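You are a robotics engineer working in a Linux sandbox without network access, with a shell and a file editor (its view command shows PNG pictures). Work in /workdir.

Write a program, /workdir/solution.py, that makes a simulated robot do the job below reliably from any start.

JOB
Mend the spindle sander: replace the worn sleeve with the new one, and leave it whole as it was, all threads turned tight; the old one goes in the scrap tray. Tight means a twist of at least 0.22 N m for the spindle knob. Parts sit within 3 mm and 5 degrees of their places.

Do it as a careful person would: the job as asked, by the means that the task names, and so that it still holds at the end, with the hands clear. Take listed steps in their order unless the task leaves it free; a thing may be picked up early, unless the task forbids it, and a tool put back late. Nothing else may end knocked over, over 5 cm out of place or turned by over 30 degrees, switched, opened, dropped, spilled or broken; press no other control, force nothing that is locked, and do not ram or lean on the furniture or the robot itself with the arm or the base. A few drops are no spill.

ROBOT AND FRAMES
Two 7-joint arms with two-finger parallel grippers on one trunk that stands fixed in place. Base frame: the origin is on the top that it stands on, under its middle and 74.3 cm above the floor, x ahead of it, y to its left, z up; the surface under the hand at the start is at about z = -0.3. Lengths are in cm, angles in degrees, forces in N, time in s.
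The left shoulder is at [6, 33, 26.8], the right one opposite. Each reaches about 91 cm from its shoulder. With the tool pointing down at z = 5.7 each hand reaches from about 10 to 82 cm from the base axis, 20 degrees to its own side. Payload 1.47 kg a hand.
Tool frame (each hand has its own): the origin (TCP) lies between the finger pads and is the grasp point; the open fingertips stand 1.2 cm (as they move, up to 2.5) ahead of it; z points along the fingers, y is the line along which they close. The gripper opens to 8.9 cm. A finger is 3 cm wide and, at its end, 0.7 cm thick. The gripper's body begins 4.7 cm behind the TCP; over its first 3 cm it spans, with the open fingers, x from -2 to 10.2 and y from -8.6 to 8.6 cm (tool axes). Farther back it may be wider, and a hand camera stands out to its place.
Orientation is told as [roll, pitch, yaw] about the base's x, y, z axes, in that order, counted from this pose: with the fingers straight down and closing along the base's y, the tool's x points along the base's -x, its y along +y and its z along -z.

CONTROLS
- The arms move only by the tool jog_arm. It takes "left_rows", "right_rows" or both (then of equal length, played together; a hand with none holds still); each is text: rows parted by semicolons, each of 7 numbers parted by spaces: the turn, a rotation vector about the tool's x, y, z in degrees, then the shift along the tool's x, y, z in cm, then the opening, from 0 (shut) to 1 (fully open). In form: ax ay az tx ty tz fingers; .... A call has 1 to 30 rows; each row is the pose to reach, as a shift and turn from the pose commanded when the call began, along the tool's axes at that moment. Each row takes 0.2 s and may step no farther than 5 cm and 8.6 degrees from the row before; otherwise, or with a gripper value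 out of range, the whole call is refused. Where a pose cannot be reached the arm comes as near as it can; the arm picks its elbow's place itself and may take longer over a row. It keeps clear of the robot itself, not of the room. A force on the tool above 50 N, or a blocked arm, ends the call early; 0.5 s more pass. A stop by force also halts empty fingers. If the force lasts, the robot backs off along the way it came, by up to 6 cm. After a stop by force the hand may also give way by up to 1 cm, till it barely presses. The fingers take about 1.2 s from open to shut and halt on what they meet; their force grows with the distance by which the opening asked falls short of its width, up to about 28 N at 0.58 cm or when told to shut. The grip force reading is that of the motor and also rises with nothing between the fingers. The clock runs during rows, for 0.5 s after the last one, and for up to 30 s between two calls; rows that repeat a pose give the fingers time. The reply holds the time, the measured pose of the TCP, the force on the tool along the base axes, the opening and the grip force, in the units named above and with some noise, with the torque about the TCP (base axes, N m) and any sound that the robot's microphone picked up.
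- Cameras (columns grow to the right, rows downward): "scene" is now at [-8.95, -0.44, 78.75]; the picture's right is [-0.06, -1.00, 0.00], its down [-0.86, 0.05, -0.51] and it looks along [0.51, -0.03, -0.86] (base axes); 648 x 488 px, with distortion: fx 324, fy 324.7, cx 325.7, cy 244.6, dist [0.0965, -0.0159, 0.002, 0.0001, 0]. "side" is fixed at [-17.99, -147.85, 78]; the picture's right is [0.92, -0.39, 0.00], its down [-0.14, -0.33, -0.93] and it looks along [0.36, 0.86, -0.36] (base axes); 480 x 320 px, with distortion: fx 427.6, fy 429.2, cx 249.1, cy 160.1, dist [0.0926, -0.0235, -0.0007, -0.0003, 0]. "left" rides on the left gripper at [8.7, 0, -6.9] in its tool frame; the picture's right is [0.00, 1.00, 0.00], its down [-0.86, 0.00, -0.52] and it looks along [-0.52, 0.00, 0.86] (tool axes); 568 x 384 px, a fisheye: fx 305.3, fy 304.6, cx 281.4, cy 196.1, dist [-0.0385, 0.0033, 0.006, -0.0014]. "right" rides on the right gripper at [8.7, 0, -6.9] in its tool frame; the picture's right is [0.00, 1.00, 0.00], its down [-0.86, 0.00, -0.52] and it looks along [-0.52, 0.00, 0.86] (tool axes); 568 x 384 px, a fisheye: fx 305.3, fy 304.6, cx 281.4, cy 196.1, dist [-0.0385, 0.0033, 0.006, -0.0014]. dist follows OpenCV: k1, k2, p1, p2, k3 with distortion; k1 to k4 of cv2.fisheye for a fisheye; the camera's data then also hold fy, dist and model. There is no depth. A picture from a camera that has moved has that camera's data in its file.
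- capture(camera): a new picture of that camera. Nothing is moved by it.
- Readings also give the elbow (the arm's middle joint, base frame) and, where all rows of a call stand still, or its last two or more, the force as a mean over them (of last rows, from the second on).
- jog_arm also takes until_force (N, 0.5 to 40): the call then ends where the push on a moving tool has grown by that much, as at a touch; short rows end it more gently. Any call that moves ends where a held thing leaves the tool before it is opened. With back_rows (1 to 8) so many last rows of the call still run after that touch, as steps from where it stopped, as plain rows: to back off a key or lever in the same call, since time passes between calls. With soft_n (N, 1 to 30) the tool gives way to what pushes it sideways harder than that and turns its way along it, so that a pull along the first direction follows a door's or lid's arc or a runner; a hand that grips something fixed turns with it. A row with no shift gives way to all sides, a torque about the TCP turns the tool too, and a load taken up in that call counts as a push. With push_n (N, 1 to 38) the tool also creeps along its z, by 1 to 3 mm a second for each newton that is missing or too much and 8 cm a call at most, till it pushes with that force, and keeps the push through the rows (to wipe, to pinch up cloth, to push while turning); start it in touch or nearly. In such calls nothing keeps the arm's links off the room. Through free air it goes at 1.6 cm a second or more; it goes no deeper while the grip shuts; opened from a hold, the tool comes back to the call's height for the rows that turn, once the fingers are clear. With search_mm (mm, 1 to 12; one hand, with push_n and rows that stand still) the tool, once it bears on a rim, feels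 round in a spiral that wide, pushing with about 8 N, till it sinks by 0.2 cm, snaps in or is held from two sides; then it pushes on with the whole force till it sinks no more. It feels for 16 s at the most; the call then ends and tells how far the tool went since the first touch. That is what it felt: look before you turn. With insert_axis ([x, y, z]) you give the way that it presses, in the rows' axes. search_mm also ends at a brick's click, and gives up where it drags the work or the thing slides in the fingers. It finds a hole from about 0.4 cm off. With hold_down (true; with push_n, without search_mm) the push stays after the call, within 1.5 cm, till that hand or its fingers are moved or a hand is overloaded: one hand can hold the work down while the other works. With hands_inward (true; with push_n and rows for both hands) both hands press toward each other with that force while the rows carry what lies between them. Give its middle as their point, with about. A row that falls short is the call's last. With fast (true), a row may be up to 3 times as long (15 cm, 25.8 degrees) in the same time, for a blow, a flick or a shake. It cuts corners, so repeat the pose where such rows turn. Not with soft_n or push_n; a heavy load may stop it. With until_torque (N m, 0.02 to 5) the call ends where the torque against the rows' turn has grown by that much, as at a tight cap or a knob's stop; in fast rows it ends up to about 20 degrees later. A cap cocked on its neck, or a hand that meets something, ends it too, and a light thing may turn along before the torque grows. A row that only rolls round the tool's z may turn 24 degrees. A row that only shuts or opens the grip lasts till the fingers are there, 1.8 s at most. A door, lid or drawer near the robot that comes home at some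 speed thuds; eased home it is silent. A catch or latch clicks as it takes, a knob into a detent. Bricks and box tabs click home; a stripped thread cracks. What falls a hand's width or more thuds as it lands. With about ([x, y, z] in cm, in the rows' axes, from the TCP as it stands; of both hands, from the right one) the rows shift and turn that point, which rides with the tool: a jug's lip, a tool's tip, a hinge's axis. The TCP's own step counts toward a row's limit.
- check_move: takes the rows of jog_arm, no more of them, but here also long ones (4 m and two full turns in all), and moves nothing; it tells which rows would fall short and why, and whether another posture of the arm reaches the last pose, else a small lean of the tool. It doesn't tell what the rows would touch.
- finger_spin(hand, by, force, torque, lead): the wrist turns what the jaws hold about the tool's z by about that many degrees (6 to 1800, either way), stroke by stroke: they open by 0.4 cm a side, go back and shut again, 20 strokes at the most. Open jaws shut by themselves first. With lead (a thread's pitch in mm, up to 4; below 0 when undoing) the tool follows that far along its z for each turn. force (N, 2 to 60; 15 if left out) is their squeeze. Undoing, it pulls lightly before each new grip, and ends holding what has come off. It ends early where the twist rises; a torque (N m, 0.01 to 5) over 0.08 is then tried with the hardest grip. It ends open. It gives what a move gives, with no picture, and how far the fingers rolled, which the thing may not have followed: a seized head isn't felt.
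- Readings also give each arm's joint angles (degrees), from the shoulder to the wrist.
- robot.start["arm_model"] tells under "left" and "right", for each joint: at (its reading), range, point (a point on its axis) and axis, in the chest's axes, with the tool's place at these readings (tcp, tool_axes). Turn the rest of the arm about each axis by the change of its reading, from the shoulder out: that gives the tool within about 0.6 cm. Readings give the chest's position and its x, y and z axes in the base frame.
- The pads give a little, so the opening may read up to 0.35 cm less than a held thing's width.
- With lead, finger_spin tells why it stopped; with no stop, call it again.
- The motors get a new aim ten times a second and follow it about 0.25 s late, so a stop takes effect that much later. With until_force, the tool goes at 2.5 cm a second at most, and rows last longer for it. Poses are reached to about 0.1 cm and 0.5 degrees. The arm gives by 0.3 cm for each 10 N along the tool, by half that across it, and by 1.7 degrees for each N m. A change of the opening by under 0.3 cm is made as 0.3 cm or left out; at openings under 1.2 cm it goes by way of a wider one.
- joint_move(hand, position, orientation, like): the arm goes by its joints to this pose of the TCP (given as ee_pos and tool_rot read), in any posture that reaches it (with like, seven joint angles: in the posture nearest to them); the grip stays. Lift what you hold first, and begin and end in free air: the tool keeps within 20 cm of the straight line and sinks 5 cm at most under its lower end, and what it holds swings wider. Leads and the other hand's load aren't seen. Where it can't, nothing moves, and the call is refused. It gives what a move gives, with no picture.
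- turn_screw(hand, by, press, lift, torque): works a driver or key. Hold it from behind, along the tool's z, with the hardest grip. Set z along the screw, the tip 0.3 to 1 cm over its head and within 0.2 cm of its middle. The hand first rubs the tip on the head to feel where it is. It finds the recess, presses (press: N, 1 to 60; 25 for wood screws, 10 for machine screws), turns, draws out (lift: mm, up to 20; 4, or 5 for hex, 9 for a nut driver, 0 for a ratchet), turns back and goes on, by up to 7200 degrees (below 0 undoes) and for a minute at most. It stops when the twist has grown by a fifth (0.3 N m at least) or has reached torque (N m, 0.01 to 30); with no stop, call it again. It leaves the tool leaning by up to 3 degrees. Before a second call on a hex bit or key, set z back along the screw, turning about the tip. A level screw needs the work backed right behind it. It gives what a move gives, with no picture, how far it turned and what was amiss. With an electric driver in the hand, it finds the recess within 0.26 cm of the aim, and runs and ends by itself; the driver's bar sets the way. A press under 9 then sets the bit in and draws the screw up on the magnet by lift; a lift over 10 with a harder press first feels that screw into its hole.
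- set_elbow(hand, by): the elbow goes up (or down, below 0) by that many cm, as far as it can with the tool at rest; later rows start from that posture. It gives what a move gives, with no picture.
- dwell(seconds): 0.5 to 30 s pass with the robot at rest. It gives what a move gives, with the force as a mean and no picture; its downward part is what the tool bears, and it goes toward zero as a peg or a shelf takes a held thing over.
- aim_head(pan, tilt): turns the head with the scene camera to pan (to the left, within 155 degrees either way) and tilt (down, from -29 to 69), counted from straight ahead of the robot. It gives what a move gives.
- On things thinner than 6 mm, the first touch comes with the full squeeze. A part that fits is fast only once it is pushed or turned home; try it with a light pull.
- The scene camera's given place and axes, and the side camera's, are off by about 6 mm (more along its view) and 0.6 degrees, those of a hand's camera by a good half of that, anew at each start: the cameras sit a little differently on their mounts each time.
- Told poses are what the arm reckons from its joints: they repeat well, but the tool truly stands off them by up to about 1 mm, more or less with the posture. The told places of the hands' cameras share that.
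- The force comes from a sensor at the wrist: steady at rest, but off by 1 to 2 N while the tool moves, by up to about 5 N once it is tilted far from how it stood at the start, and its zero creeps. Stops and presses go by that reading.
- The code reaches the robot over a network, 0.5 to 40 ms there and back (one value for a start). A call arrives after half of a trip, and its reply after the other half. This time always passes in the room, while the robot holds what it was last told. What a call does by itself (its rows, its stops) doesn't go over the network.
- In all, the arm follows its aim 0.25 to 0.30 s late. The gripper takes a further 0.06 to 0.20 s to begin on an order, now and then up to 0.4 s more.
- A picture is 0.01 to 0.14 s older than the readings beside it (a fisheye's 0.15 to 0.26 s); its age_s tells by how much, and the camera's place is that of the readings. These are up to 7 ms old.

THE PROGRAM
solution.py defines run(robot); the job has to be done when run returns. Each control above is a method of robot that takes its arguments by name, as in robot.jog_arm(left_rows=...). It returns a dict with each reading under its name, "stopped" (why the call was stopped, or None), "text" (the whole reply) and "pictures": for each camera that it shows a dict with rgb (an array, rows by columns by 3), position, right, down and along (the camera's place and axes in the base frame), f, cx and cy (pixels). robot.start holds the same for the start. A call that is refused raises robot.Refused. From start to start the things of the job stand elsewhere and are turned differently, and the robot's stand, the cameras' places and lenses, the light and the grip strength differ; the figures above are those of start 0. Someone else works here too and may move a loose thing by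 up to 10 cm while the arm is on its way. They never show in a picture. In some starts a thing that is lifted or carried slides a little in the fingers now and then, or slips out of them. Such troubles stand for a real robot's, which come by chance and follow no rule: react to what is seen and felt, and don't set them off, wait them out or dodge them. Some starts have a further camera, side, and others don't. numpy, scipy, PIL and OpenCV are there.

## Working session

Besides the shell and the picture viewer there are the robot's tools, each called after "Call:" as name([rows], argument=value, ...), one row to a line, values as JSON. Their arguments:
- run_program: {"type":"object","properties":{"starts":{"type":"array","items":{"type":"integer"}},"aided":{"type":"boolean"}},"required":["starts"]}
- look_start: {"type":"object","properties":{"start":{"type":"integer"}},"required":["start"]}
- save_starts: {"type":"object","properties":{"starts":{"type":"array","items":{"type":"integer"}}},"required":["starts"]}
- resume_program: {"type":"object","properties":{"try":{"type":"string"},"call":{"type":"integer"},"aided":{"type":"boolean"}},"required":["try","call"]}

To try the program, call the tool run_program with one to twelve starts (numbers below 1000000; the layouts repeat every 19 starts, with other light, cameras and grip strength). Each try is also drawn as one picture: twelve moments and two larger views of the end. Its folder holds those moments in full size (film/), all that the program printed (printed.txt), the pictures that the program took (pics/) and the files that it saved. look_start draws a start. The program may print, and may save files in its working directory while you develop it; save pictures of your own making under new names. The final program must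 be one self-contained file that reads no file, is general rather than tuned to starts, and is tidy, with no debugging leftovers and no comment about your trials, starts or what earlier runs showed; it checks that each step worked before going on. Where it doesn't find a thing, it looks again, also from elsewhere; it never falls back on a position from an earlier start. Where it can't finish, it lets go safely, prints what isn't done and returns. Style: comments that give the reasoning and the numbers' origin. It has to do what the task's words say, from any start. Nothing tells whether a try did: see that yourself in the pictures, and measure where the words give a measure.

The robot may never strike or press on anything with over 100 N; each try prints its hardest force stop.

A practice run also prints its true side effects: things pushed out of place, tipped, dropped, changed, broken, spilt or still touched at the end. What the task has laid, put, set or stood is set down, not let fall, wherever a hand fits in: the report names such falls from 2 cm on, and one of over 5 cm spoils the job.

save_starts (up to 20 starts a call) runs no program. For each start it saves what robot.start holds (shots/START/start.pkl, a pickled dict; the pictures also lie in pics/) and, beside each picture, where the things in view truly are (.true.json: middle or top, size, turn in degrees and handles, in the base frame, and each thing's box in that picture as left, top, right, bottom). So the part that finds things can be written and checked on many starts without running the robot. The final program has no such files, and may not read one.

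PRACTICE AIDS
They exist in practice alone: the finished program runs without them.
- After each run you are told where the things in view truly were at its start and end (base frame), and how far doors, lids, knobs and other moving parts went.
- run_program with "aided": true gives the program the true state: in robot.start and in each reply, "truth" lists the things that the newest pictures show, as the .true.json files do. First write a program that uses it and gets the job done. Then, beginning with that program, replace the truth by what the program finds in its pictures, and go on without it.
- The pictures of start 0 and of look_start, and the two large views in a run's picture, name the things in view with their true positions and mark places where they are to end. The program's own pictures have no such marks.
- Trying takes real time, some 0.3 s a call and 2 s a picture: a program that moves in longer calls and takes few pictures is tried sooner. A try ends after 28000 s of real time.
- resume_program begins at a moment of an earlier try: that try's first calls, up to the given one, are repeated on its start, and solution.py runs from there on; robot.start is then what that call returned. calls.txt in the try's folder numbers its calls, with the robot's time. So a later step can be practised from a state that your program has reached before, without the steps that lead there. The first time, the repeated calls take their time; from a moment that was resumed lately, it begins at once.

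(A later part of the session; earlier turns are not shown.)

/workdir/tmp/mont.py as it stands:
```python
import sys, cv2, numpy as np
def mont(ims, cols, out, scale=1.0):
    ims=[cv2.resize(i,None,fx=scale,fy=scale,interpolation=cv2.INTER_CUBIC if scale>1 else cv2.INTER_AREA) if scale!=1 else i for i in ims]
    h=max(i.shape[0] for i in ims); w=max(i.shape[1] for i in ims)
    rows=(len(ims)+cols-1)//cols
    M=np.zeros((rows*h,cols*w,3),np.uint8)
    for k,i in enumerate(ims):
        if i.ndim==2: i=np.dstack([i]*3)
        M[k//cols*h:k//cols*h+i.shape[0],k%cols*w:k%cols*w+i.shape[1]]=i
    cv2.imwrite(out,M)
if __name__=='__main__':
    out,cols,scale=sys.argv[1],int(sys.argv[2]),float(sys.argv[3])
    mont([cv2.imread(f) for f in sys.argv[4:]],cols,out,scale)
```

View /workdir/tmp/m.png

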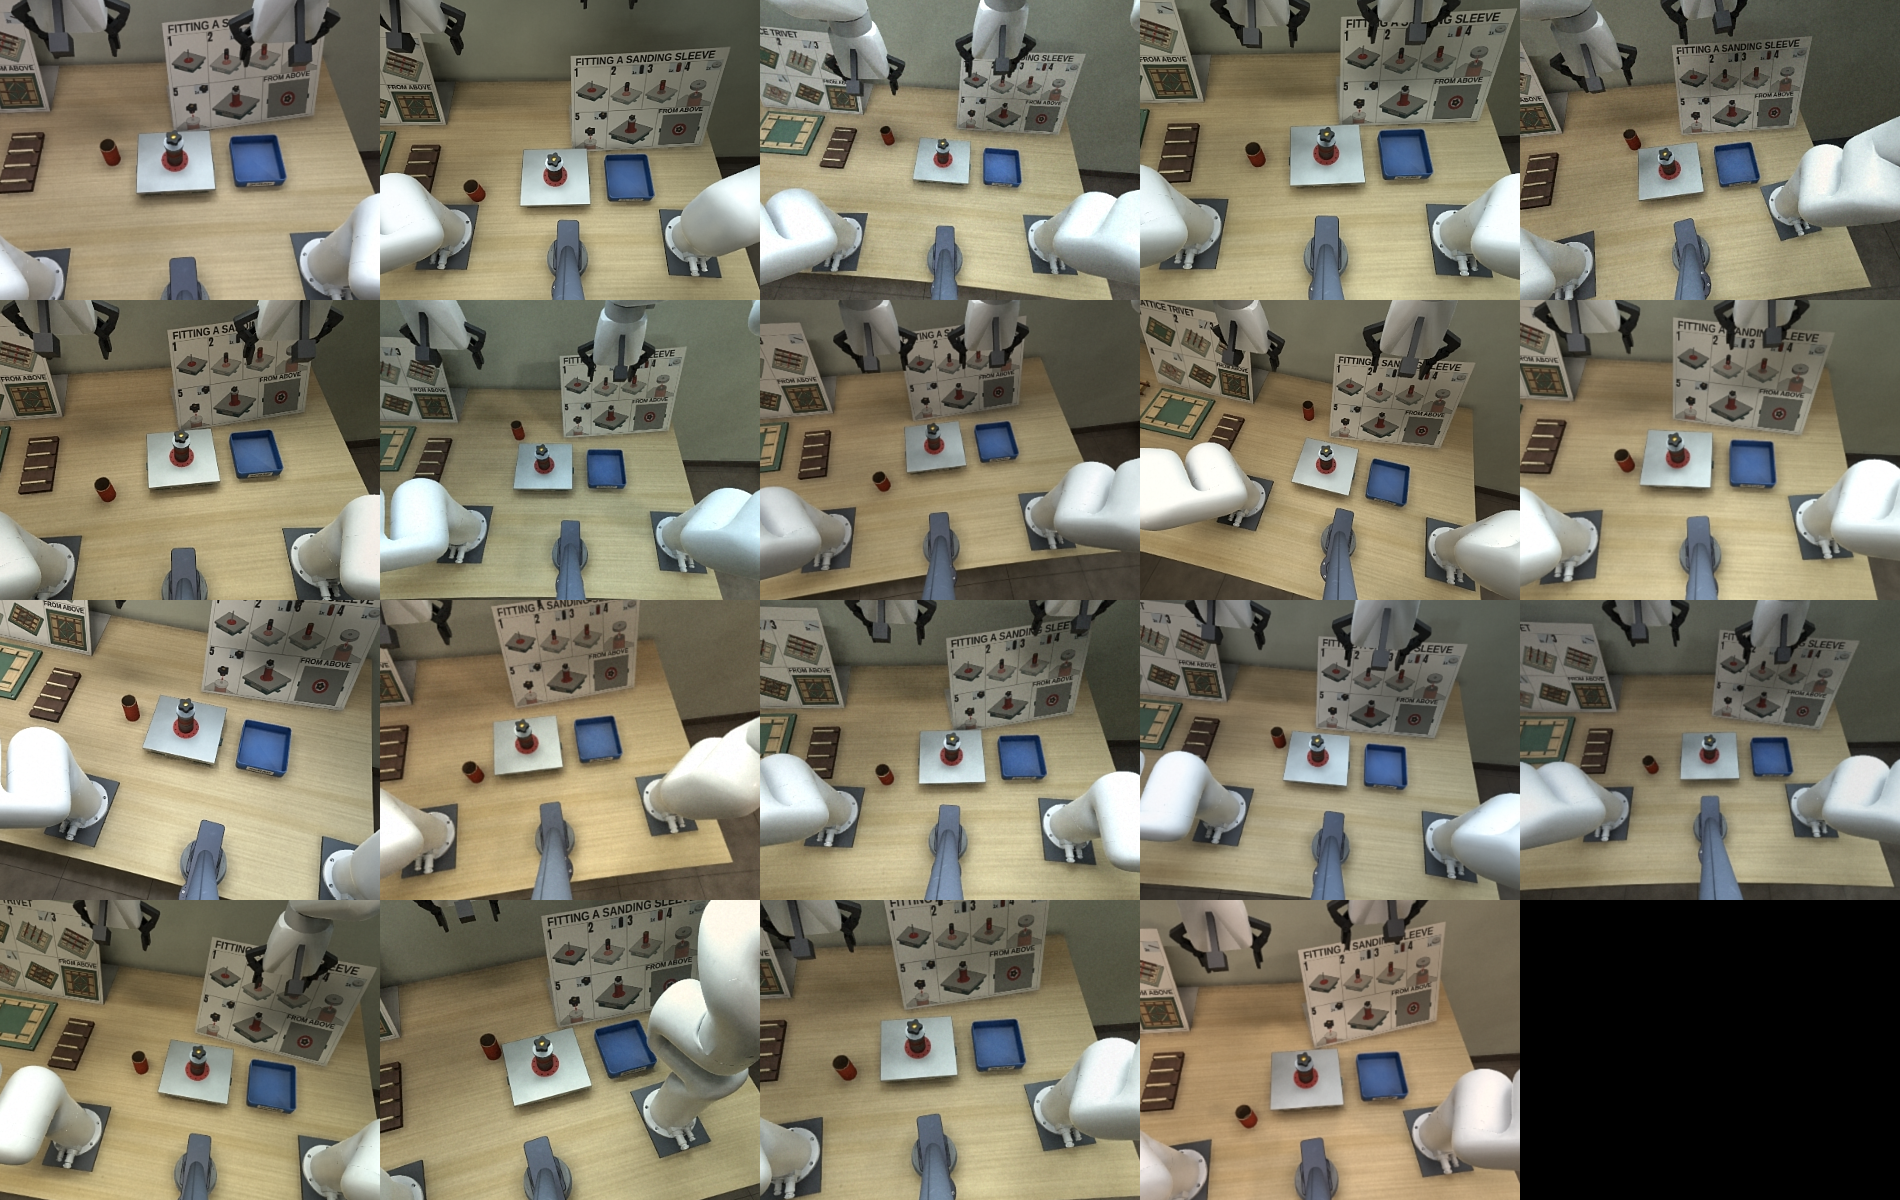

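View /workdir/tmp/a.png

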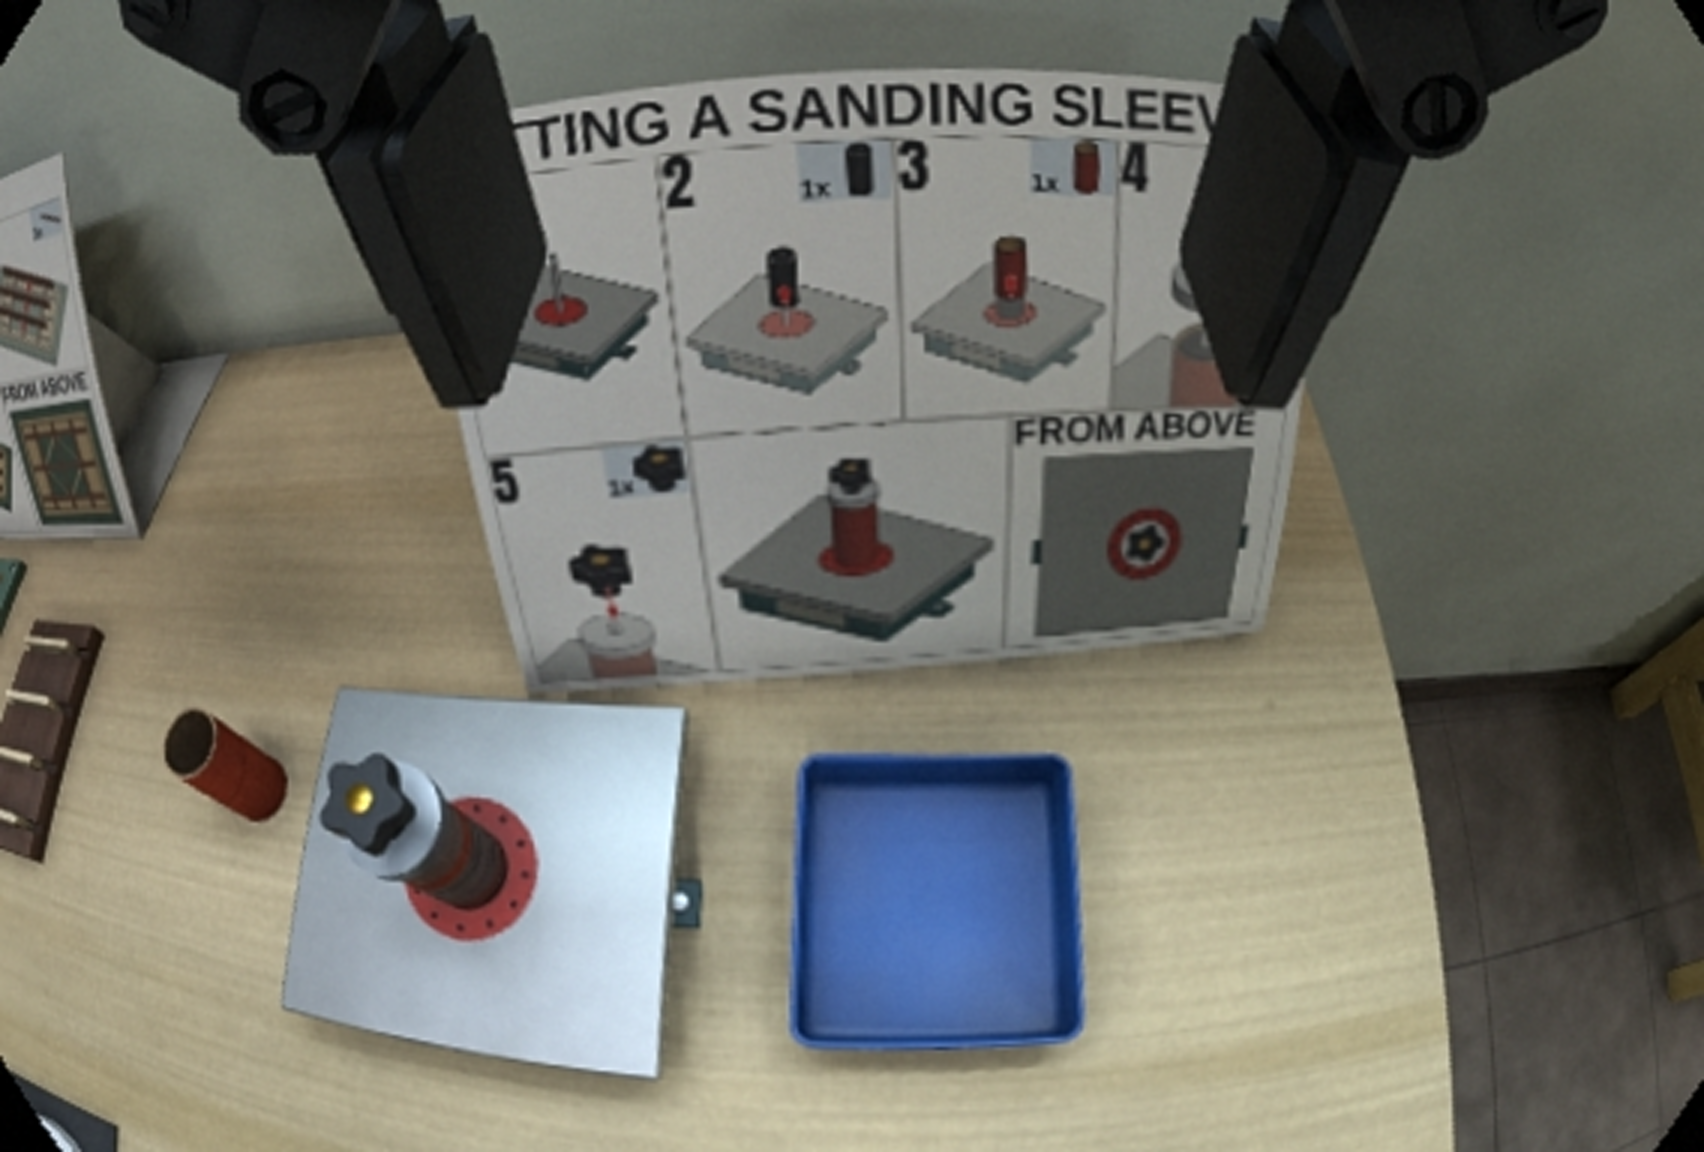

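```bash
cd /workdir; mkdir -p dev; cat > dev/base.py <<'E'
import numpy as np, cv2, pickle
from scipy.spatial.transform import Rotation as Rot
R0 = np.diag([-1.0, 1.0, -1.0])
def rot_of(rpy): return Rot.from_euler('xyz', rpy, degrees=True).as_matrix() @ R0
class Arm:
    def __init__(s, robot, side):
        s.robot, s.side = robot, side
        s.take(robot.start); s.grip = min(1, s.opening/8.88)
    def take(s, r):
        s.r = r; k = s.side
        s.p = np.array(r[k+'_ee_pos']); s.rpy = np.array(r[k+'_tool_rot']); s.R = rot_of(s.rpy)
        s.f = np.array(r[k+'_contact_force']); s.m = np.array(r[k+'_moment']); s.opening = r[k+'_opening']; s.gf = r[k+'_grip_force']
        s.q = r[k+'_joint angles']
        return r
    def show(s, tag=''):
        extra=[l for l in s.r['text'].split('\n') if not l.startswith(('left_','right_','chest','head','time_s'))]
        print(f"{tag:14s} t={s.r['time_s']} p={s.p} rpy={s.rpy} f={s.f} m={s.m} o={s.opening} gf={s.gf} q7={s.q[6]} stop={s.r['stopped']} {extra}")
    def rows(s, poses):
        out=[]
        for p,R,g in poses:
            rv=Rot.from_matrix(s.R.T@R).as_rotvec(degrees=True); t=s.R.T@(np.array(p)-s.p)
            out.append(' '.join(f'{v:.4f}' for v in [*rv,*t,g]))
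        return ';'.join(out)
    def raw(s, rows, **kw):
        return s.take(s.robot.jog_arm(**{s.side+'_rows': ';'.join(' '.join(f'{v:.4f}' for v in r) for r in rows)}, **kw))
    def go(s, p, rpy=None, g=None, step=3.0, hold=1, **kw):
        if g is not None: s.grip=g
        R = s.R if rpy is None else rot_of(rpy)
        p=np.array(p,float)
        rv=Rot.from_matrix(s.R.T@R).as_rotvec(degrees=True); t=s.R.T@(p-s.p)
        n=int(max(1,np.ceil(np.linalg.norm(t)/step),np.ceil(np.linalg.norm(rv)/8)))
        rows=[[*(rv*min(1,(i+1)/n)),*(t*min(1,(i+1)/n)),s.grip] for i in range(n+hold)]
        return s.raw(rows, **kw)
    def fingers(s, g, n=2, **kw):
        s.grip=g
        return s.raw([[0,0,0,0,0,0,g]]*n, **kw)
    def look(s):
        r=s.robot.capture(camera=s.side); return r
def truth(r, name):
    T=r['truth']
    if isinstance(T,dict): T=T.get('things',T)
    for t in T:
        if t['name']==name and 'centre' in t: return t
E
cat > dev/e1.py <<'E'
def run(robot):
    L,R=Arm(robot,'left'),Arm(robot,'right')
    print(robot.start['truth'])
    w=truth(robot.start,'drum washer'); c=np.array(w['centre'][:2]); top=w['foot_top_z'][1]+2.5
    R.go([30,-32,38],[0,0,0]); R.show('away')
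    L.take(R.r)
    L.go([*c,top+8],[0,0,0]); L.show('above'); r=L.look(); print(r['text'], r.keys())
    L.go([*c,top+3],[0,0,0]); L.show('above'); L.look()
    L.go([*c,top+3],[0,0,90]); L.show('above'); L.look()
    L.go([*c,top+3],[0,0,179]); L.show('above'); L.look()
    L.go([*c,top+3],[0,0,90]); L.show('above')
    L.fingers(0.6); L.show('0.6'); L.look()
    L.fingers(0.42); L.show('0.42'); L.look()
    L.fingers(0.0); L.show('0'); L.look()
    L.go([*c,top],[0,0,90],step=0.2,until_force=3); L.show('touch shut')
    L.go([*c,top+4],[0,0,90]); L.fingers(0.6)
    L.go([*c,top+0.6],[0,0,90],step=0.5,until_force=5); L.show('down'); L.look()
    L.fingers(0.0,3); L.show('grip'); r=L.look(); print(truth(r,'spindle knob'))
    L.take(robot.finger_spin(hand='left',by=-180,lead=-1.25,torque=0.6)); L.show('spin'); r=L.look(); print(truth(r,'spindle knob'))
    L.take(robot.finger_spin(hand='left',by=-360,lead=-1.25,torque=0.6)); L.show('spin'); r=L.look(); print(truth(r,'spindle knob'))
E
cat dev/base.py dev/e1.py > solution.py
```

```text
(no output)
```

Call:
run_program(starts=[0], aided=true)

```text
start 0: the program ran to its end; ended at 74 s after 27 calls; force stops 0; side effects: none; picture: runs/002_start0/film.png
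truly, at the start (base frame, cm): new sleeve middle [37.9, 17.8, 3.5], turned 21.0 degrees; drum washer middle [34.0, 0.5, 12.3], turned -91.0 degrees; spindle knob middle [34.0, 0.4, 14.0], turned -91.0 degrees; worn sleeve middle [34.0, 0.5, 8.1], turned -91.0 degrees; scrap tray top [33.7, -21.5, 0.1], turned -91.0 degrees; leaflet middle [56.5, -19.7, 13.0], turned -85.0 degrees; scrap tray middle [33.7, -21.5, 1.7], turned -91.0 degrees
truly, at the end (base frame, cm): new sleeve middle [37.9, 17.8, 3.5], turned 21.0 degrees; drum washer middle [34.0, 0.5, 12.3], turned -91.0 degrees; spindle knob middle [34.0, 0.7, 14.2], turned 89.0 degrees; worn sleeve middle [34.0, 0.5, 8.1], turned -91.0 degrees; scrap tray top [33.7, -21.5, 0.1], turned -91.0 degrees; scrap tray middle [33.7, -21.5, 1.7], turned -91.0 degrees; leaflet middle [56.5, -19.7, 13.0], turned -85.0 degrees; pale diagonal middle [36.3, 42.0, 1.6], turned -91.0 degrees; pale diagonal middle [31.8, 42.1, 1.6], turned -91.0 degrees; pale diagonal middle [40.8, 41.9, 1.6], turned -91.0 degrees; diagonal holder middle [38.5, 42.0, 0.5], turned -91.0 degrees
 t=15.1 p=[34.01  0.51 18.3 ] rpy=[-0.2 -0.1 89.9] f=[ 0.2 -0.2  0.3] m=[0.02 0.04 0.  ] o=8.88 gf=0.1 q7=-40.9 stop=None ["left joints allow a turn about the tool's z of: [130.0, -210.0]"]
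0.6            t=16.7 p=[34.02  0.51 18.3 ] rpy=[-0.2 -0.1 89.9] f=[ 0.1 -0.2  0.3] m=[0.03 0.02 0.  ] o=5.27 gf=0.1 q7=-40.9 stop=None ["left joints allow a turn about the tool's z of: [130.0, -210.0]"]
0.42           t=18.1 p=[34.02  0.51 18.3 ] rpy=[-0.2 -0.1 89.9] f=[ 0.2 -0.1  0.2] m=[ 0.01  0.04 -0.01] o=3.67 gf=0.1 q7=-40.9 stop=None ["left joints allow a turn about the tool's z of: [130.0, -210.0]"]
0              t=19.8 p=[34.02  0.51 18.3 ] rpy=[-0.2 -0.1 89.9] f=[ 0.1 -0.4  0.2] m=[ 0.05  0.02 -0.01] o=0.0 gf=22.6 q7=-40.9 stop=None ["left joints allow a turn about the tool's z of: [130.0, -210.0]"]
touch shut     t=21.4 p=[33.95  0.51 17.74] rpy=[-0.2  0.  89.9] f=[ 0.2 -0.1  0.8] m=[-0.02 -0.01  0.02] o=0.0 gf=22.9 q7=-40.9 stop=stopped in row 5 (left hand): the force on the tool changed by as much as was asked; the commanded pose now lies on the row's line, as far along as the tool got ["left joints allow a turn about the tool's z of: [130.0, -210.0]", "stopped in row 5 (left hand): the force on the tool changed by as much as was asked; the commanded pose now lies on the row's line, as far along as the tool got"]
down           t=26.4 p=[34.01  0.49 15.92] rpy=[-0.2 -0.1 89.9] f=[-0.2 -0.2  0.3] m=[ 0.02 -0.01  0.02] o=5.31 gf=0.1 q7=-40.8 stop=None ["left joints allow a turn about the tool's z of: [130.0, -210.0]"]
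grip           t=28.2 p=[33.95  0.48 15.93] rpy=[ 0.1 -0.1 90. ] f=[-2.4 -0.5  0.9] m=[0.06 0.08 0.05] o=3.8 gf=28.0 q7=-41.0 stop=None ["left joints allow a turn about the tool's z of: [130.0, -210.0]"]
{'name': 'spindle knob', 'centre': [34.0, 0.4, 14.0], 'size': [3.7, 3.8, 2.5], 'yaw': -91.0, 'tilt': 0, 'foot_top_z': [12.8, 15.3]}
spin           t=39.0 p=[33.96  0.57 16.  ] rpy=[  0.2  -0.1 -89.6] f=[ 0.1 -0.1  0.2] m=[0.01 0.02 0.01] o=5.67 gf=0.1 q7=139.1 stop=None ['fingers rolled: -180.0', 'strokes: 2']
{'name': 'spindle knob', 'centre': [34.0, 0.7, 14.1], 'size': [3.7, 3.8, 2.5], 'yaw': 89.0, 'tilt': 0, 'foot_top_z': [12.8, 15.3]}
spin           t=73.5 p=[33.97  0.48 16.12] rpy=[ -0.4   0.2 -89.3] f=[0.1 0.3 0. ] m=[-0.04  0.04  0.01] o=5.67 gf=0.1 q7=138.9 stop=None ['fingers rolled: -360.0', 'strokes: 3']
{'name': 'spindle knob', 'centre': [34.0, 0.7, 14.2], 'size': [3.7, 3.8, 2.5], 'yaw': 89.0, 'tilt': 0, 'foot_top_z': [13.0, 15.5]}
```

```bash
cd /workdir; ls runs/002_start0 runs/002_start0/pics; head -c 4500 runs/002_start0/printed.txt | tail -c 3200; cat runs/002_start0/calls.txt | cut -c1-150; python3 tmp/mont.py tmp/m.png 3 1.1 $(ls runs/002_start0/pics/*left.png | tail -n 11 | head -9)
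```

```text
runs/002_start0:
calls.txt
film
film.png
pics
printed.txt
solution.py

runs/002_start0/pics:
000_left.json
000_left.png
000_right.json
000_right.png
000_scene.json
000_scene.png
000_side.json
000_side.png
003_left.json
003_left.png
006_left.json
006_left.png
008_left.json
008_left.png
011_left.json
011_left.png
014_left.json
014_left.png
017_left.json
017_left.png
019_left.json
019_left.png
025_left.json
025_left.png
027_left.json
027_left.png
030_left.json
030_left.png
033_left.json
033_left.png
ken dict_keys(['stopped', 'text', 'taken', 'truth', 'pictures'])
above          t=5.4 p=[34.06  0.53 18.3 ] rpy=[0. 0. 0.] f=[-0.1 -0.1 -0.1] m=[0.01 0.   0.02] o=8.88 gf=0.2 q7=-130.5 stop=None ["left joints allow a turn about the tool's z of: [40.0, -300.0]"]
above          t=8.7 p=[34.01  0.44 18.29] rpy=[ 0.1 -0.1 90. ] f=[-0.1  0.   0.1] m=[0.   0.   0.01] o=8.88 gf=0.0 q7=-40.8 stop=None ["left joints allow a turn about the tool's z of: [130.0, -210.0]"]
above          t=11.9 p=[33.99  0.5  18.34] rpy=[ 1.000e-01 -2.000e-01  1.791e+02] f=[-0.1 -0.1  0.4] m=[0.02 0.   0.01] o=8.88 gf=0.2 q7=47.7 stop=None ["left joints allow a turn about the tool's z of: [220.0, -120.0]"]
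above          t=15.1 p=[34.01  0.51 18.3 ] rpy=[-0.2 -0.1 89.9] f=[ 0.2 -0.2  0.3] m=[0.02 0.04 0.  ] o=8.88 gf=0.1 q7=-40.9 stop=None ["left joints allow a turn about the tool's z of: [130.0, -210.0]"]
0.6            t=16.7 p=[34.02  0.51 18.3 ] rpy=[-0.2 -0.1 89.9] f=[ 0.1 -0.2  0.3] m=[0.03 0.02 0.  ] o=5.27 gf=0.1 q7=-40.9 stop=None ["left joints allow a turn about the tool's z of: [130.0, -210.0]"]
0.42           t=18.1 p=[34.02  0.51 18.3 ] rpy=[-0.2 -0.1 89.9] f=[ 0.2 -0.1  0.2] m=[ 0.01  0.04 -0.01] o=3.67 gf=0.1 q7=-40.9 stop=None ["left joints allow a turn about the tool's z of: [130.0, -210.0]"]
0              t=19.8 p=[34.02  0.51 18.3 ] rpy=[-0.2 -0.1 89.9] f=[ 0.1 -0.4  0.2] m=[ 0.05  0.02 -0.01] o=0.0 gf=22.6 q7=-40.9 stop=None ["left joints allow a turn about the tool's z of: [130.0, -210.0]"]
touch shut     t=21.4 p=[33.95  0.51 17.74] rpy=[-0.2  0.  89.9] f=[ 0.2 -0.1  0.8] m=[-0.02 -0.01  0.02] o=0.0 gf=22.9 q7=-40.9 stop=stopped in row 5 (left hand): the force on the tool changed by as much as was asked; the commanded pose now lies on the row's line, as far along as the tool got ["left joints allow a turn about the tool's z of: [130.0, -210.0]", "stopped in row 5 (left hand): the force on the tool changed by as much as was asked; the commanded pose now lies on the row's line, as far along as the tool got"]
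down           t=26.4 p=[34.01  0.49 15.92] rpy=[-0.2 -0.1 89.9] f=[-0.2 -0.2  0.3] m=[ 0.02 -0.01  0.02] o=5.31 gf=0.1 q7=-40.8 stop=None ["left joints allow a turn about the tool's z of: [130.0, -210.0]"]
grip           t=28.2 p=[33.95  0.48 15.93] rpy=[ 0.1 -0.1 90. ] f=[-2.4 -0.5  0.9] m=[0.06 0.08 0.05] o=3.8 gf=28.0 q7=-41.0 stop=None ["left joints allow a turn about the tool's z of: [130.0, -210.0]"]
{'name': 'spindle knob', 'centre': [34.0, 0.4, 14.0], 'size': [3.7, 3.8, 2.5], 'yaw': -91.0, 'tilt': 0, 'foot_top_z': [12.8, 15.3]}
spin           t=39.0 p=[33.96  0.57 16.  ] rpy=[  0.2  -0.1 -89.6] f=[ 0.1 -0.1  0.2] m=[0.01 0.02 0.01] o=5.67 gf=0.1 q7=139.1 stop=None ['fingers rolled: -180.0', 'strokes: 2']
{'name': 'spindle knob', 'centre': [34.0, 0.7, 14.1], 'size': [3.7, 3.8, 2.5], 'yaw': 89.0, 'tilt': 0, 'foot_top_z': [12.8, 15.3]}
spin           t=73.5 p=[33.97  0.48 16.12] rpy=[ -0.4   0.2 -89.3] f=[0.1 0.3 0. ] m=[-0.04  0.04  0.01] o=5.67 gf=0.1 q7=138.9 stop=None ['fingers rolled: -360.0', 'strokes: 3']
{'name': 'spindle knob', 'centre': [34.0, 0.7, 14.2], 'size': [3.7, 3.8, 2.5], 'yaw': 89.0, 'tilt': 0, 'foot_top_z': [13.0, 15.5]}
1 1.8 s jog_arm
2 4.2 s jog_arm
3 4.2 s capture
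4 5.4 s jog_arm
5 5.5 s capture
6 8.7 s jog_arm
7 8.7 s capture
8 11.9 s jog_arm
9 11.9 s capture
10 15.1 s jog_arm
11 16.7 s jog_arm
12 16.8 s capture
13 18.1 s jog_arm
14 18.2 s capture
15 19.8 s jog_arm
16 19.8 s capture
17 21.4 s jog_arm
18 22.4 s jog_arm
19 24.2 s jog_arm
20 26.4 s jog_arm
21 26.4 s capture
22 28.2 s jog_arm
23 28.2 s capture
24 39.0 s finger_spin
25 39.1 s capture
26 73.5 s finger_spin
27 73.5 s capture
```

View /workdir/tmp/m.png

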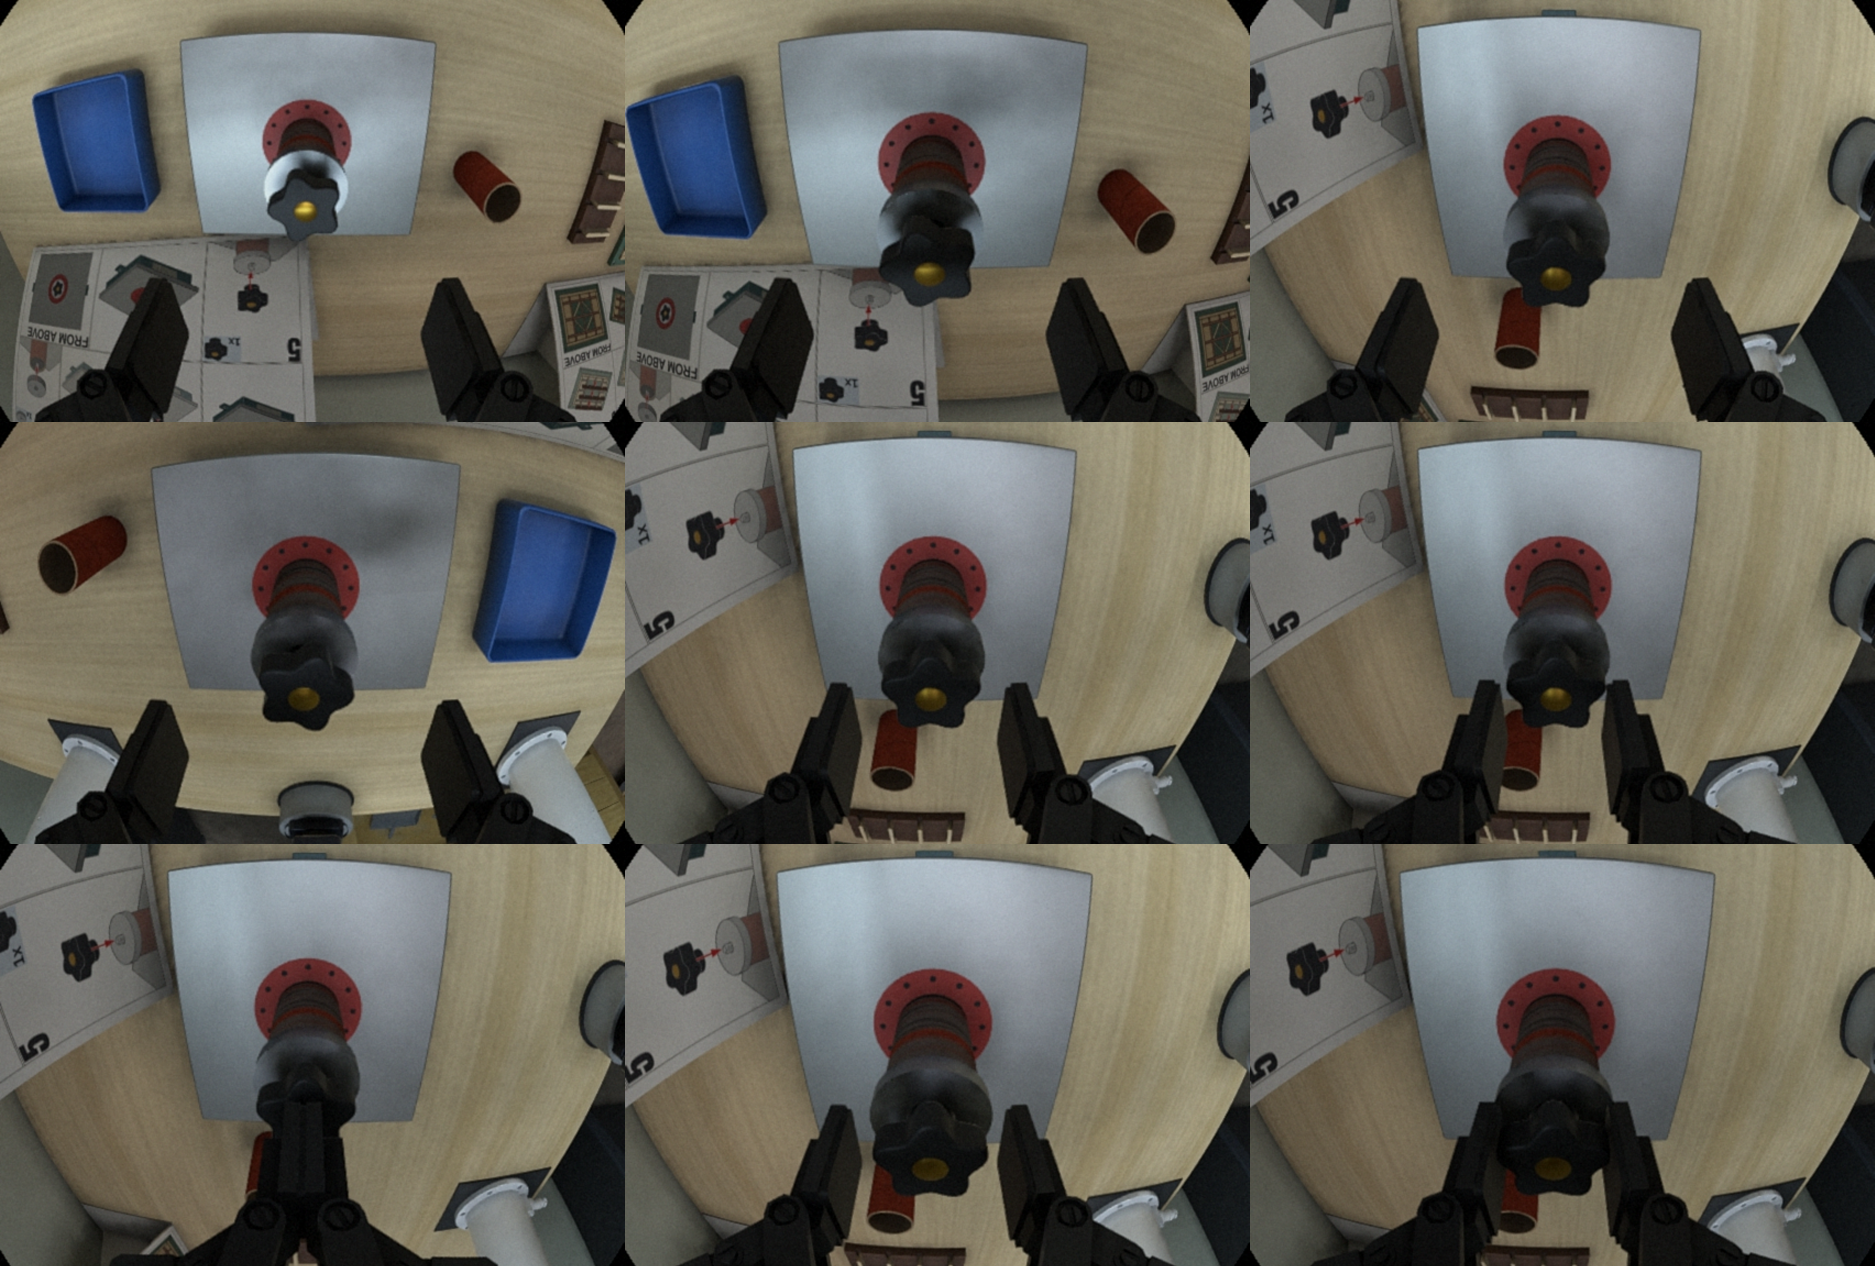

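```bash
cd /workdir; sed -i "s/('left_','right_','chest','head','time_s')/('left_','right_','chest','head','time_s','left joints','right joints','stopped')/; s/stop={s.r\['stopped'\]}/stop={(s.r['stopped'] or '')[:90]}/" dev/base.py; cat > dev/e2.py <<'E'
def run(robot):
    r=robot.dwell(seconds=0.5); robot.start.update(r)
    L,R=Arm(robot,'left'),Arm(robot,'right')
    c=np.array([34.0,0.53]); top=15.3
    L.take(robot.finger_spin(hand='left',by=-1800,lead=-1.25,torque=0.6)); L.show('spin'); r=L.look(); print(truth(r,'spindle knob'))
    if L.opening>4.3:
        L.take(robot.finger_spin(hand='left',by=-1800,lead=-1.25,torque=0.6)); L.show('spin'); r=L.look(); print(truth(r,'spindle knob'))
    L.grip=0
    L.go(L.p+[0,0,3],step=0.3,until_force=6); L.show('lift'); r=L.look(); print(truth(r,'spindle knob'))
    L.go(L.p+[0,0,5]); L.show('lift'); r=L.look(); print(truth(r,'spindle knob'))
E
cat dev/base.py dev/e2.py > solution.py
```

```text
(no output)
```

Call:
resume_program(try="002_start0", call=26, aided=true)

```text
start 0: the program ran to its end; ended at 205 s after 9 calls; force stops 0; side effects: sleeve knob is still touched; picture: runs/003_start0/film.png
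truly, at the start (base frame, cm): new sleeve middle [37.9, 17.8, 3.5], turned 21.0 degrees; drum washer middle [34.0, 0.5, 12.3], turned -91.0 degrees; spindle knob middle [34.0, 0.4, 14.0], turned -91.0 degrees; worn sleeve middle [34.0, 0.5, 8.1], turned -91.0 degrees; scrap tray top [33.7, -21.5, 0.1], turned -91.0 degrees; leaflet middle [56.5, -19.7, 13.0], turned -85.0 degrees; scrap tray middle [33.7, -21.5, 1.7], turned -91.0 degrees
truly, at the end (base frame, cm): new sleeve middle [37.9, 17.8, 3.5], turned 21.0 degrees; drum washer middle [34.0, 0.5, 12.3], turned -91.0 degrees; spindle knob middle [33.9, 0.6, 23.4], turned 101.0 degrees; worn sleeve middle [34.0, 0.5, 8.1], turned -91.0 degrees; scrap tray top [33.7, -21.5, 0.1], turned -91.0 degrees; scrap tray middle [33.7, -21.5, 1.7], turned -91.0 degrees; leaflet middle [56.5, -19.7, 13.0], turned -85.0 degrees
spin           t=139.4 p=[33.93  0.55 16.39] rpy=[  0.8   0.  -79.1] f=[0.  0.1 0.4] m=[-0.03  0.01  0.  ] o=5.67 gf=0.1 q7=149.4 stop= ['fingers rolled: -730.0', 'strokes: 5']
{'name': 'spindle knob', 'centre': [34.0, 0.7, 14.5], 'size': [3.7, 3.8, 2.5], 'yaw': 99.0, 'tilt': 0, 'foot_top_z': [13.2, 15.7]}
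spin           t=200.9 p=[33.9   0.68 17.13] rpy=[  0.1   0.5 -78. ] f=[ 0.2 -0.3  0.1] m=[0.04 0.03 0.01] o=3.8 gf=27.6 q7=149.6 stop=it has come off its thread and is still held ['fingers rolled: -720.0', 'strokes: 5']
{'name': 'spindle knob', 'centre': [34.0, 0.6, 15.3], 'size': [3.7, 3.8, 2.5], 'yaw': 101.0, 'tilt': 3, 'foot_top_z': [14.0, 16.7]}
lift           t=203.7 p=[33.91  0.73 20.08] rpy=[  0.1   0.5 -78. ] f=[0.  0.2 0. ] m=[-0.03  0.01  0.02] o=3.8 gf=28.1 q7=148.6 stop= []
{'name': 'spindle knob', 'centre': [34.0, 0.6, 18.3], 'size': [3.7, 3.8, 2.5], 'yaw': 101.0, 'tilt': 3, 'foot_top_z': [16.9, 19.7]}
lift           t=205.0 p=[33.86  0.69 25.15] rpy=[  0.1   0.5 -78. ] f=[ 0.2 -0.3  0.1] m=[0.05 0.05 0.01] o=3.8 gf=28.1 q7=147.6 stop= []
{'name': 'spindle knob', 'centre': [33.9, 0.6, 23.4], 'size': [3.7, 3.8, 2.5], 'yaw': 101.0, 'tilt': 3, 'foot_top_z': [22.0, 24.7]}
```

```bash
cd /workdir; cat runs/003_start0/calls.txt | tail -10; python3 tmp/mont.py tmp/m.png 2 1.5 $(ls runs/003_start0/pics/*left.png | tail -n 4)
```

```text
26 73.5 s finger_spin
27 74.5 s dwell
28 139.4 s finger_spin
29 139.5 s capture
30 200.9 s finger_spin
31 200.9 s capture
32 203.7 s jog_arm
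33 203.8 s capture
34 205.0 s jog_arm
35 205.0 s capture
```

View /workdir/tmp/m.png

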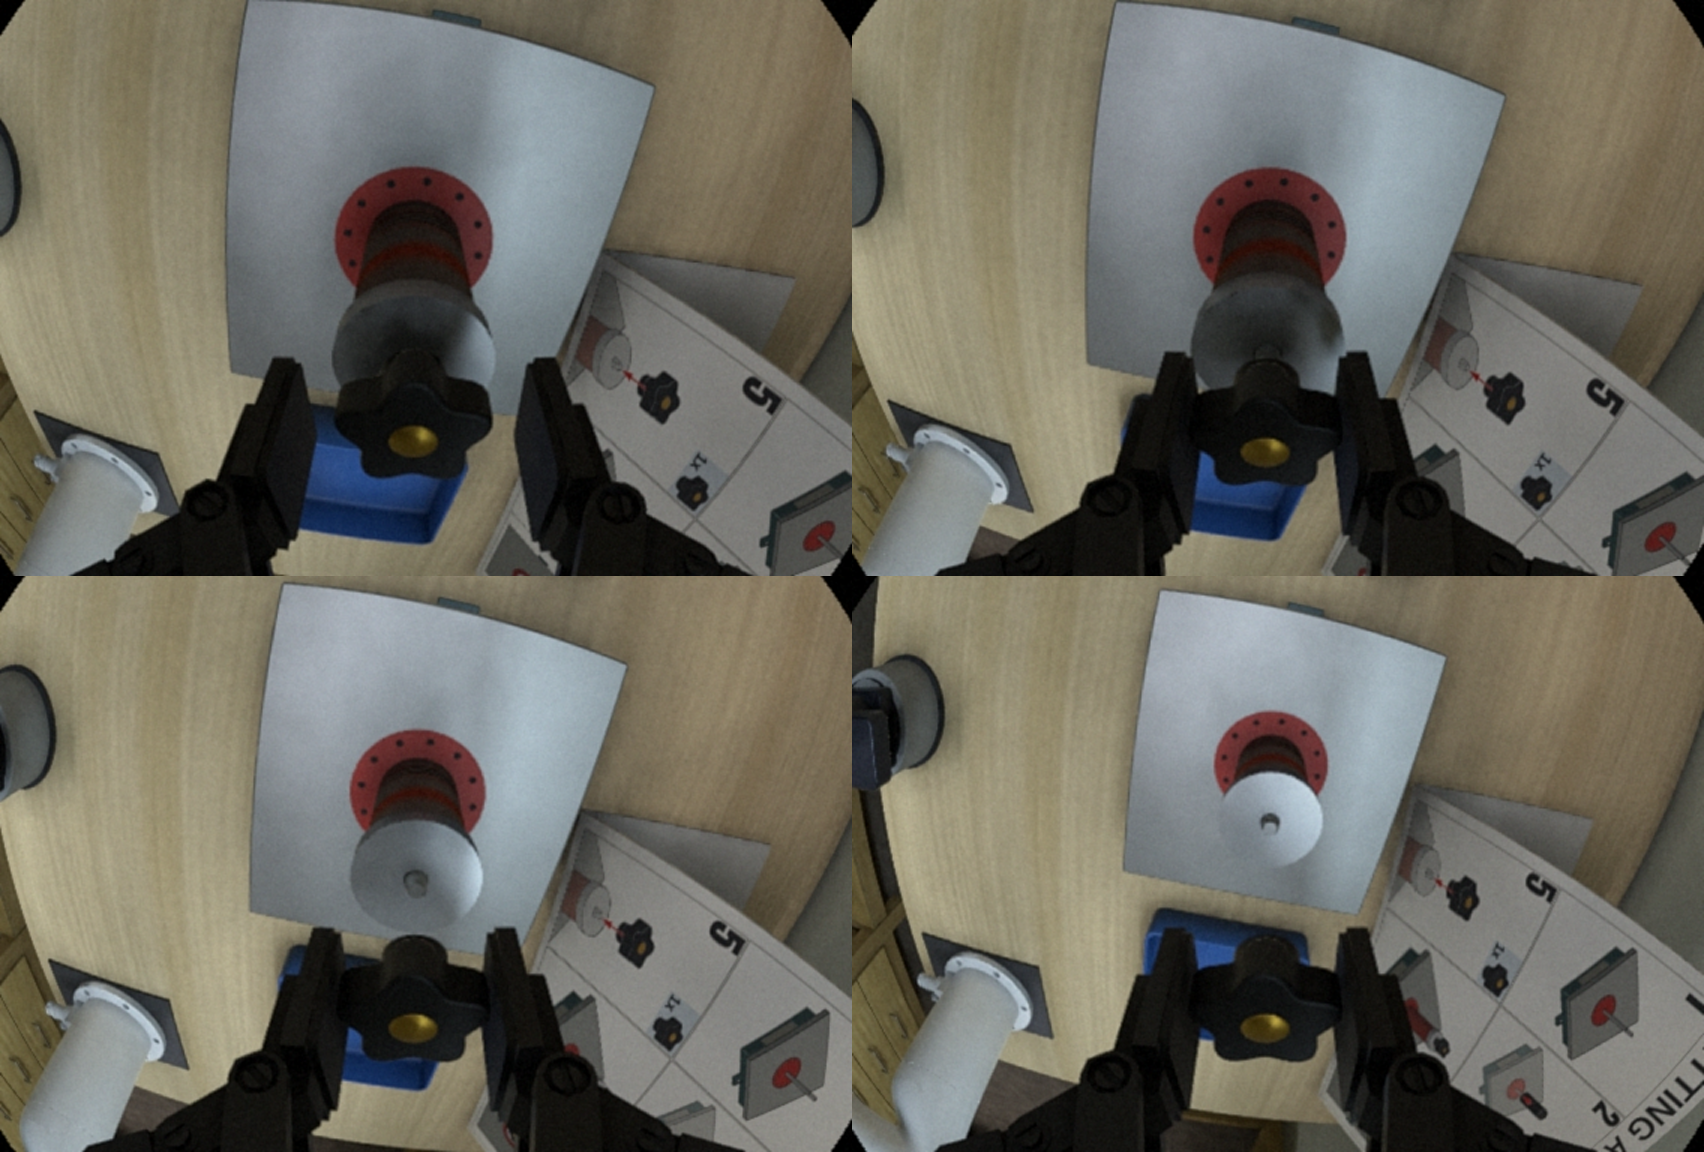

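```bash
cd /workdir; cat > dev/e3.py <<'E'
def run(robot):
    r=robot.dwell(seconds=0.5); robot.start.update(r)
    L,R=Arm(robot,'left'),Arm(robot,'right')
    c=np.array([34.0,0.53]); z0=-0.3
    def T(*names):
        r=L.look()
        for n in names: print('     ',{k:v for k,v in (truth(r,n) or {}).items() if k!='size'})
        return r
    L.grip=0
    L.go([24,20,25],[0,0,180]); L.go([24,20,10],[0,0,45]); L.go([24,20,4],[0,0,45])
    L.go([24,20,2],[0,0,45],step=0.15,until_force=3); L.show('set'); T('spindle knob')
    L.fingers(0.7); L.go([24,20,12],[0,0,45]); T('spindle knob')
    L.go([24,20,22],[0,0,45]);L.go([*c,22],[0,0,45]); T('drum washer')
    L.go([*c,14.1],[0,0,45]); L.fingers(0,3); L.show('washer'); T('drum washer')
    L.go([*c,17.1],[0,0,45],step=0.3,until_force=8); L.show('lift'); T('drum washer')
    L.go([*c,23],[0,0,45]); r=T('drum washer'); print(r['truth'])
    L.go([32,26,23],[0,0,45]);L.go([32,26,3],[0,0,45]); L.go([32,26,1],[0,0,45],step=0.15,until_force=3); L.show('set'); T('drum washer')
    L.fingers(0.75); L.go([32,26,12],[0,0,45]); T('drum washer')
    L.go([32,26,22],[0,0,45]);L.go([*c,22],[0,0,45]); L.go([*c,16],[0,0,45]);T('worn sleeve')
    L.go([*c,11.5],[0,0,45]); L.fingers(0,3); L.show('sleeve'); T('worn sleeve')
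    for z in (12,13,15,18,21,24):
        L.go([*c,z],[0,0,45],step=0.4); L.show('pull'); T('worn sleeve','rubber drum')
E
cat dev/base.py dev/e3.py > solution.py
```

```text
(no output)
```

Call:
resume_program(try="003_start0", call=34, aided=true)

```text
start 0: the program ran to its end; ended at 263 s after 45 calls; force stops 0; side effects: sleeve worn is still touched; picture: runs/004_start0/film.png
truly, at the start (base frame, cm): new sleeve middle [37.9, 17.8, 3.5], turned 21.0 degrees; drum washer middle [34.0, 0.5, 12.3], turned -91.0 degrees; spindle knob middle [34.0, 0.4, 14.0], turned -91.0 degrees; worn sleeve middle [34.0, 0.5, 8.1], turned -91.0 degrees; scrap tray top [33.7, -21.5, 0.1], turned -91.0 degrees; leaflet middle [56.5, -19.7, 13.0], turned -85.0 degrees; scrap tray middle [33.7, -21.5, 1.7], turned -91.0 degrees
truly, at the end (base frame, cm): rubber drum middle [34.0, 0.5, 20.4], turned -91.0 degrees; new sleeve middle [37.9, 17.8, 3.5], turned 21.0 degrees; drum washer middle [32.1, 26.0, 0.1], turned -89.0 degrees; spindle knob middle [23.9, 20.0, 0.9], turned -136.0 degrees; worn sleeve middle [34.0, 0.5, 20.5], turned -91.0 degrees; scrap tray top [33.7, -21.5, 0.1], turned -91.0 degrees; scrap tray middle [33.7, -21.5, 1.7], turned -91.0 degrees; leaflet middle [56.5, -19.7, 13.0], turned -85.0 degrees
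n sleeve', 'centre': [34.0, 0.5, 8.1], 'yaw': -91.0, 'tilt': 0, 'foot_top_z': [4.3, 11.9]}
sleeve         t=251.1 p=[34.03  0.58 11.52] rpy=[ 0.   0.2 44.9] f=[0.2 0.3 1. ] m=[0.   0.07 0.02] o=3.99 gf=26.3 q7=-88.0 stop= []
      {'name': 'worn sleeve', 'centre': [34.0, 0.5, 8.1], 'yaw': -91.0, 'tilt': 0, 'foot_top_z': [4.3, 11.9]}
pull           t=252.3 p=[33.97  0.57 11.92] rpy=[ 0.   0.1 44.9] f=[ 1.3  1.4 -1.2] m=[-0.02  0.06  0.01] o=3.99 gf=26.1 q7=-87.4 stop= []
      {'name': 'worn sleeve', 'centre': [34.0, 0.5, 8.5], 'yaw': -91.0, 'tilt': 0, 'foot_top_z': [4.7, 12.3]}
      {'name': 'rubber drum', 'centre': [34.0, 0.5, 8.5], 'yaw': -91.0, 'tilt': 0, 'foot_top_z': [4.7, 12.2]}
pull           t=253.8 p=[33.98  0.55 12.98] rpy=[ 0.1  0.1 44.9] f=[ 1.2  2.8 -2.3] m=[0.05 0.03 0.02] o=3.97 gf=25.3 q7=-86.2 stop= []
      {'name': 'worn sleeve', 'centre': [34.0, 0.5, 9.5], 'yaw': -91.0, 'tilt': 0, 'foot_top_z': [5.7, 13.4]}
      {'name': 'rubber drum', 'centre': [34.0, 0.5, 9.5], 'yaw': -91.0, 'tilt': 0, 'foot_top_z': [5.7, 13.3]}
pull           t=255.8 p=[33.94  0.54 15.  ] rpy=[-0.1 -0.4 44.9] f=[ 1.7  3.4 -2.2] m=[0.07 0.04 0.  ] o=3.97 gf=25.6 q7=-83.5 stop= []
      {'name': 'worn sleeve', 'centre': [34.0, 0.5, 11.6], 'yaw': -91.0, 'tilt': 1, 'foot_top_z': [7.7, 15.4]}
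      {'name': 'rubber drum', 'centre': [34.0, 0.5, 11.5], 'yaw': -91.0, 'tilt': 0, 'foot_top_z': [7.7, 15.3]}
pull           t=258.2 p=[34.    0.48 18.06] rpy=[ 0.2  0.3 45.3] f=[-1.8  1.7 -1.4] m=[0.07 0.14 0.02] o=3.97 gf=25.0 q7=-81.4 stop= []
      {'name': 'worn sleeve', 'centre': [34.0, 0.4, 14.6], 'yaw': -90.0, 'tilt': 1, 'foot_top_z': [10.8, 18.5]}
      {'name': 'rubber drum', 'centre': [34.0, 0.4, 14.6], 'yaw': -90.0, 'tilt': 1, 'foot_top_z': [10.7, 18.4]}
pull           t=260.6 p=[34.07  0.49 21.1 ] rpy=[-0.2  0.  44.9] f=[ 0.4  0.1 -0.8] m=[-0.02  0.07  0.02] o=3.99 gf=25.9 q7=-79.7 stop= []
      {'name': 'worn sleeve', 'centre': [34.1, 0.4, 17.7], 'yaw': -91.0, 'tilt': 1, 'foot_top_z': [13.8, 21.5]}
      {'name': 'rubber drum', 'centre': [34.1, 0.4, 17.6], 'yaw': -91.0, 'tilt': 1, 'foot_top_z': [13.8, 21.4]}
pull           t=263.1 p=[33.95  0.53 23.97] rpy=[-0.2  0.  44.9] f=[ 0.2  0.  -0.9] m=[-0.01  0.04  0.02] o=3.99 gf=26.4 q7=-78.6 stop= []
      {'name': 'worn sleeve', 'centre': [34.0, 0.5, 20.5], 'yaw': -91.0, 'tilt': 1, 'foot_top_z': [16.7, 24.4]}
      {'name': 'rubber drum', 'centre': [34.0, 0.5, 20.4], 'yaw': -91.0, 'tilt': 1, 'foot_top_z': [16.6, 24.3]}
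```

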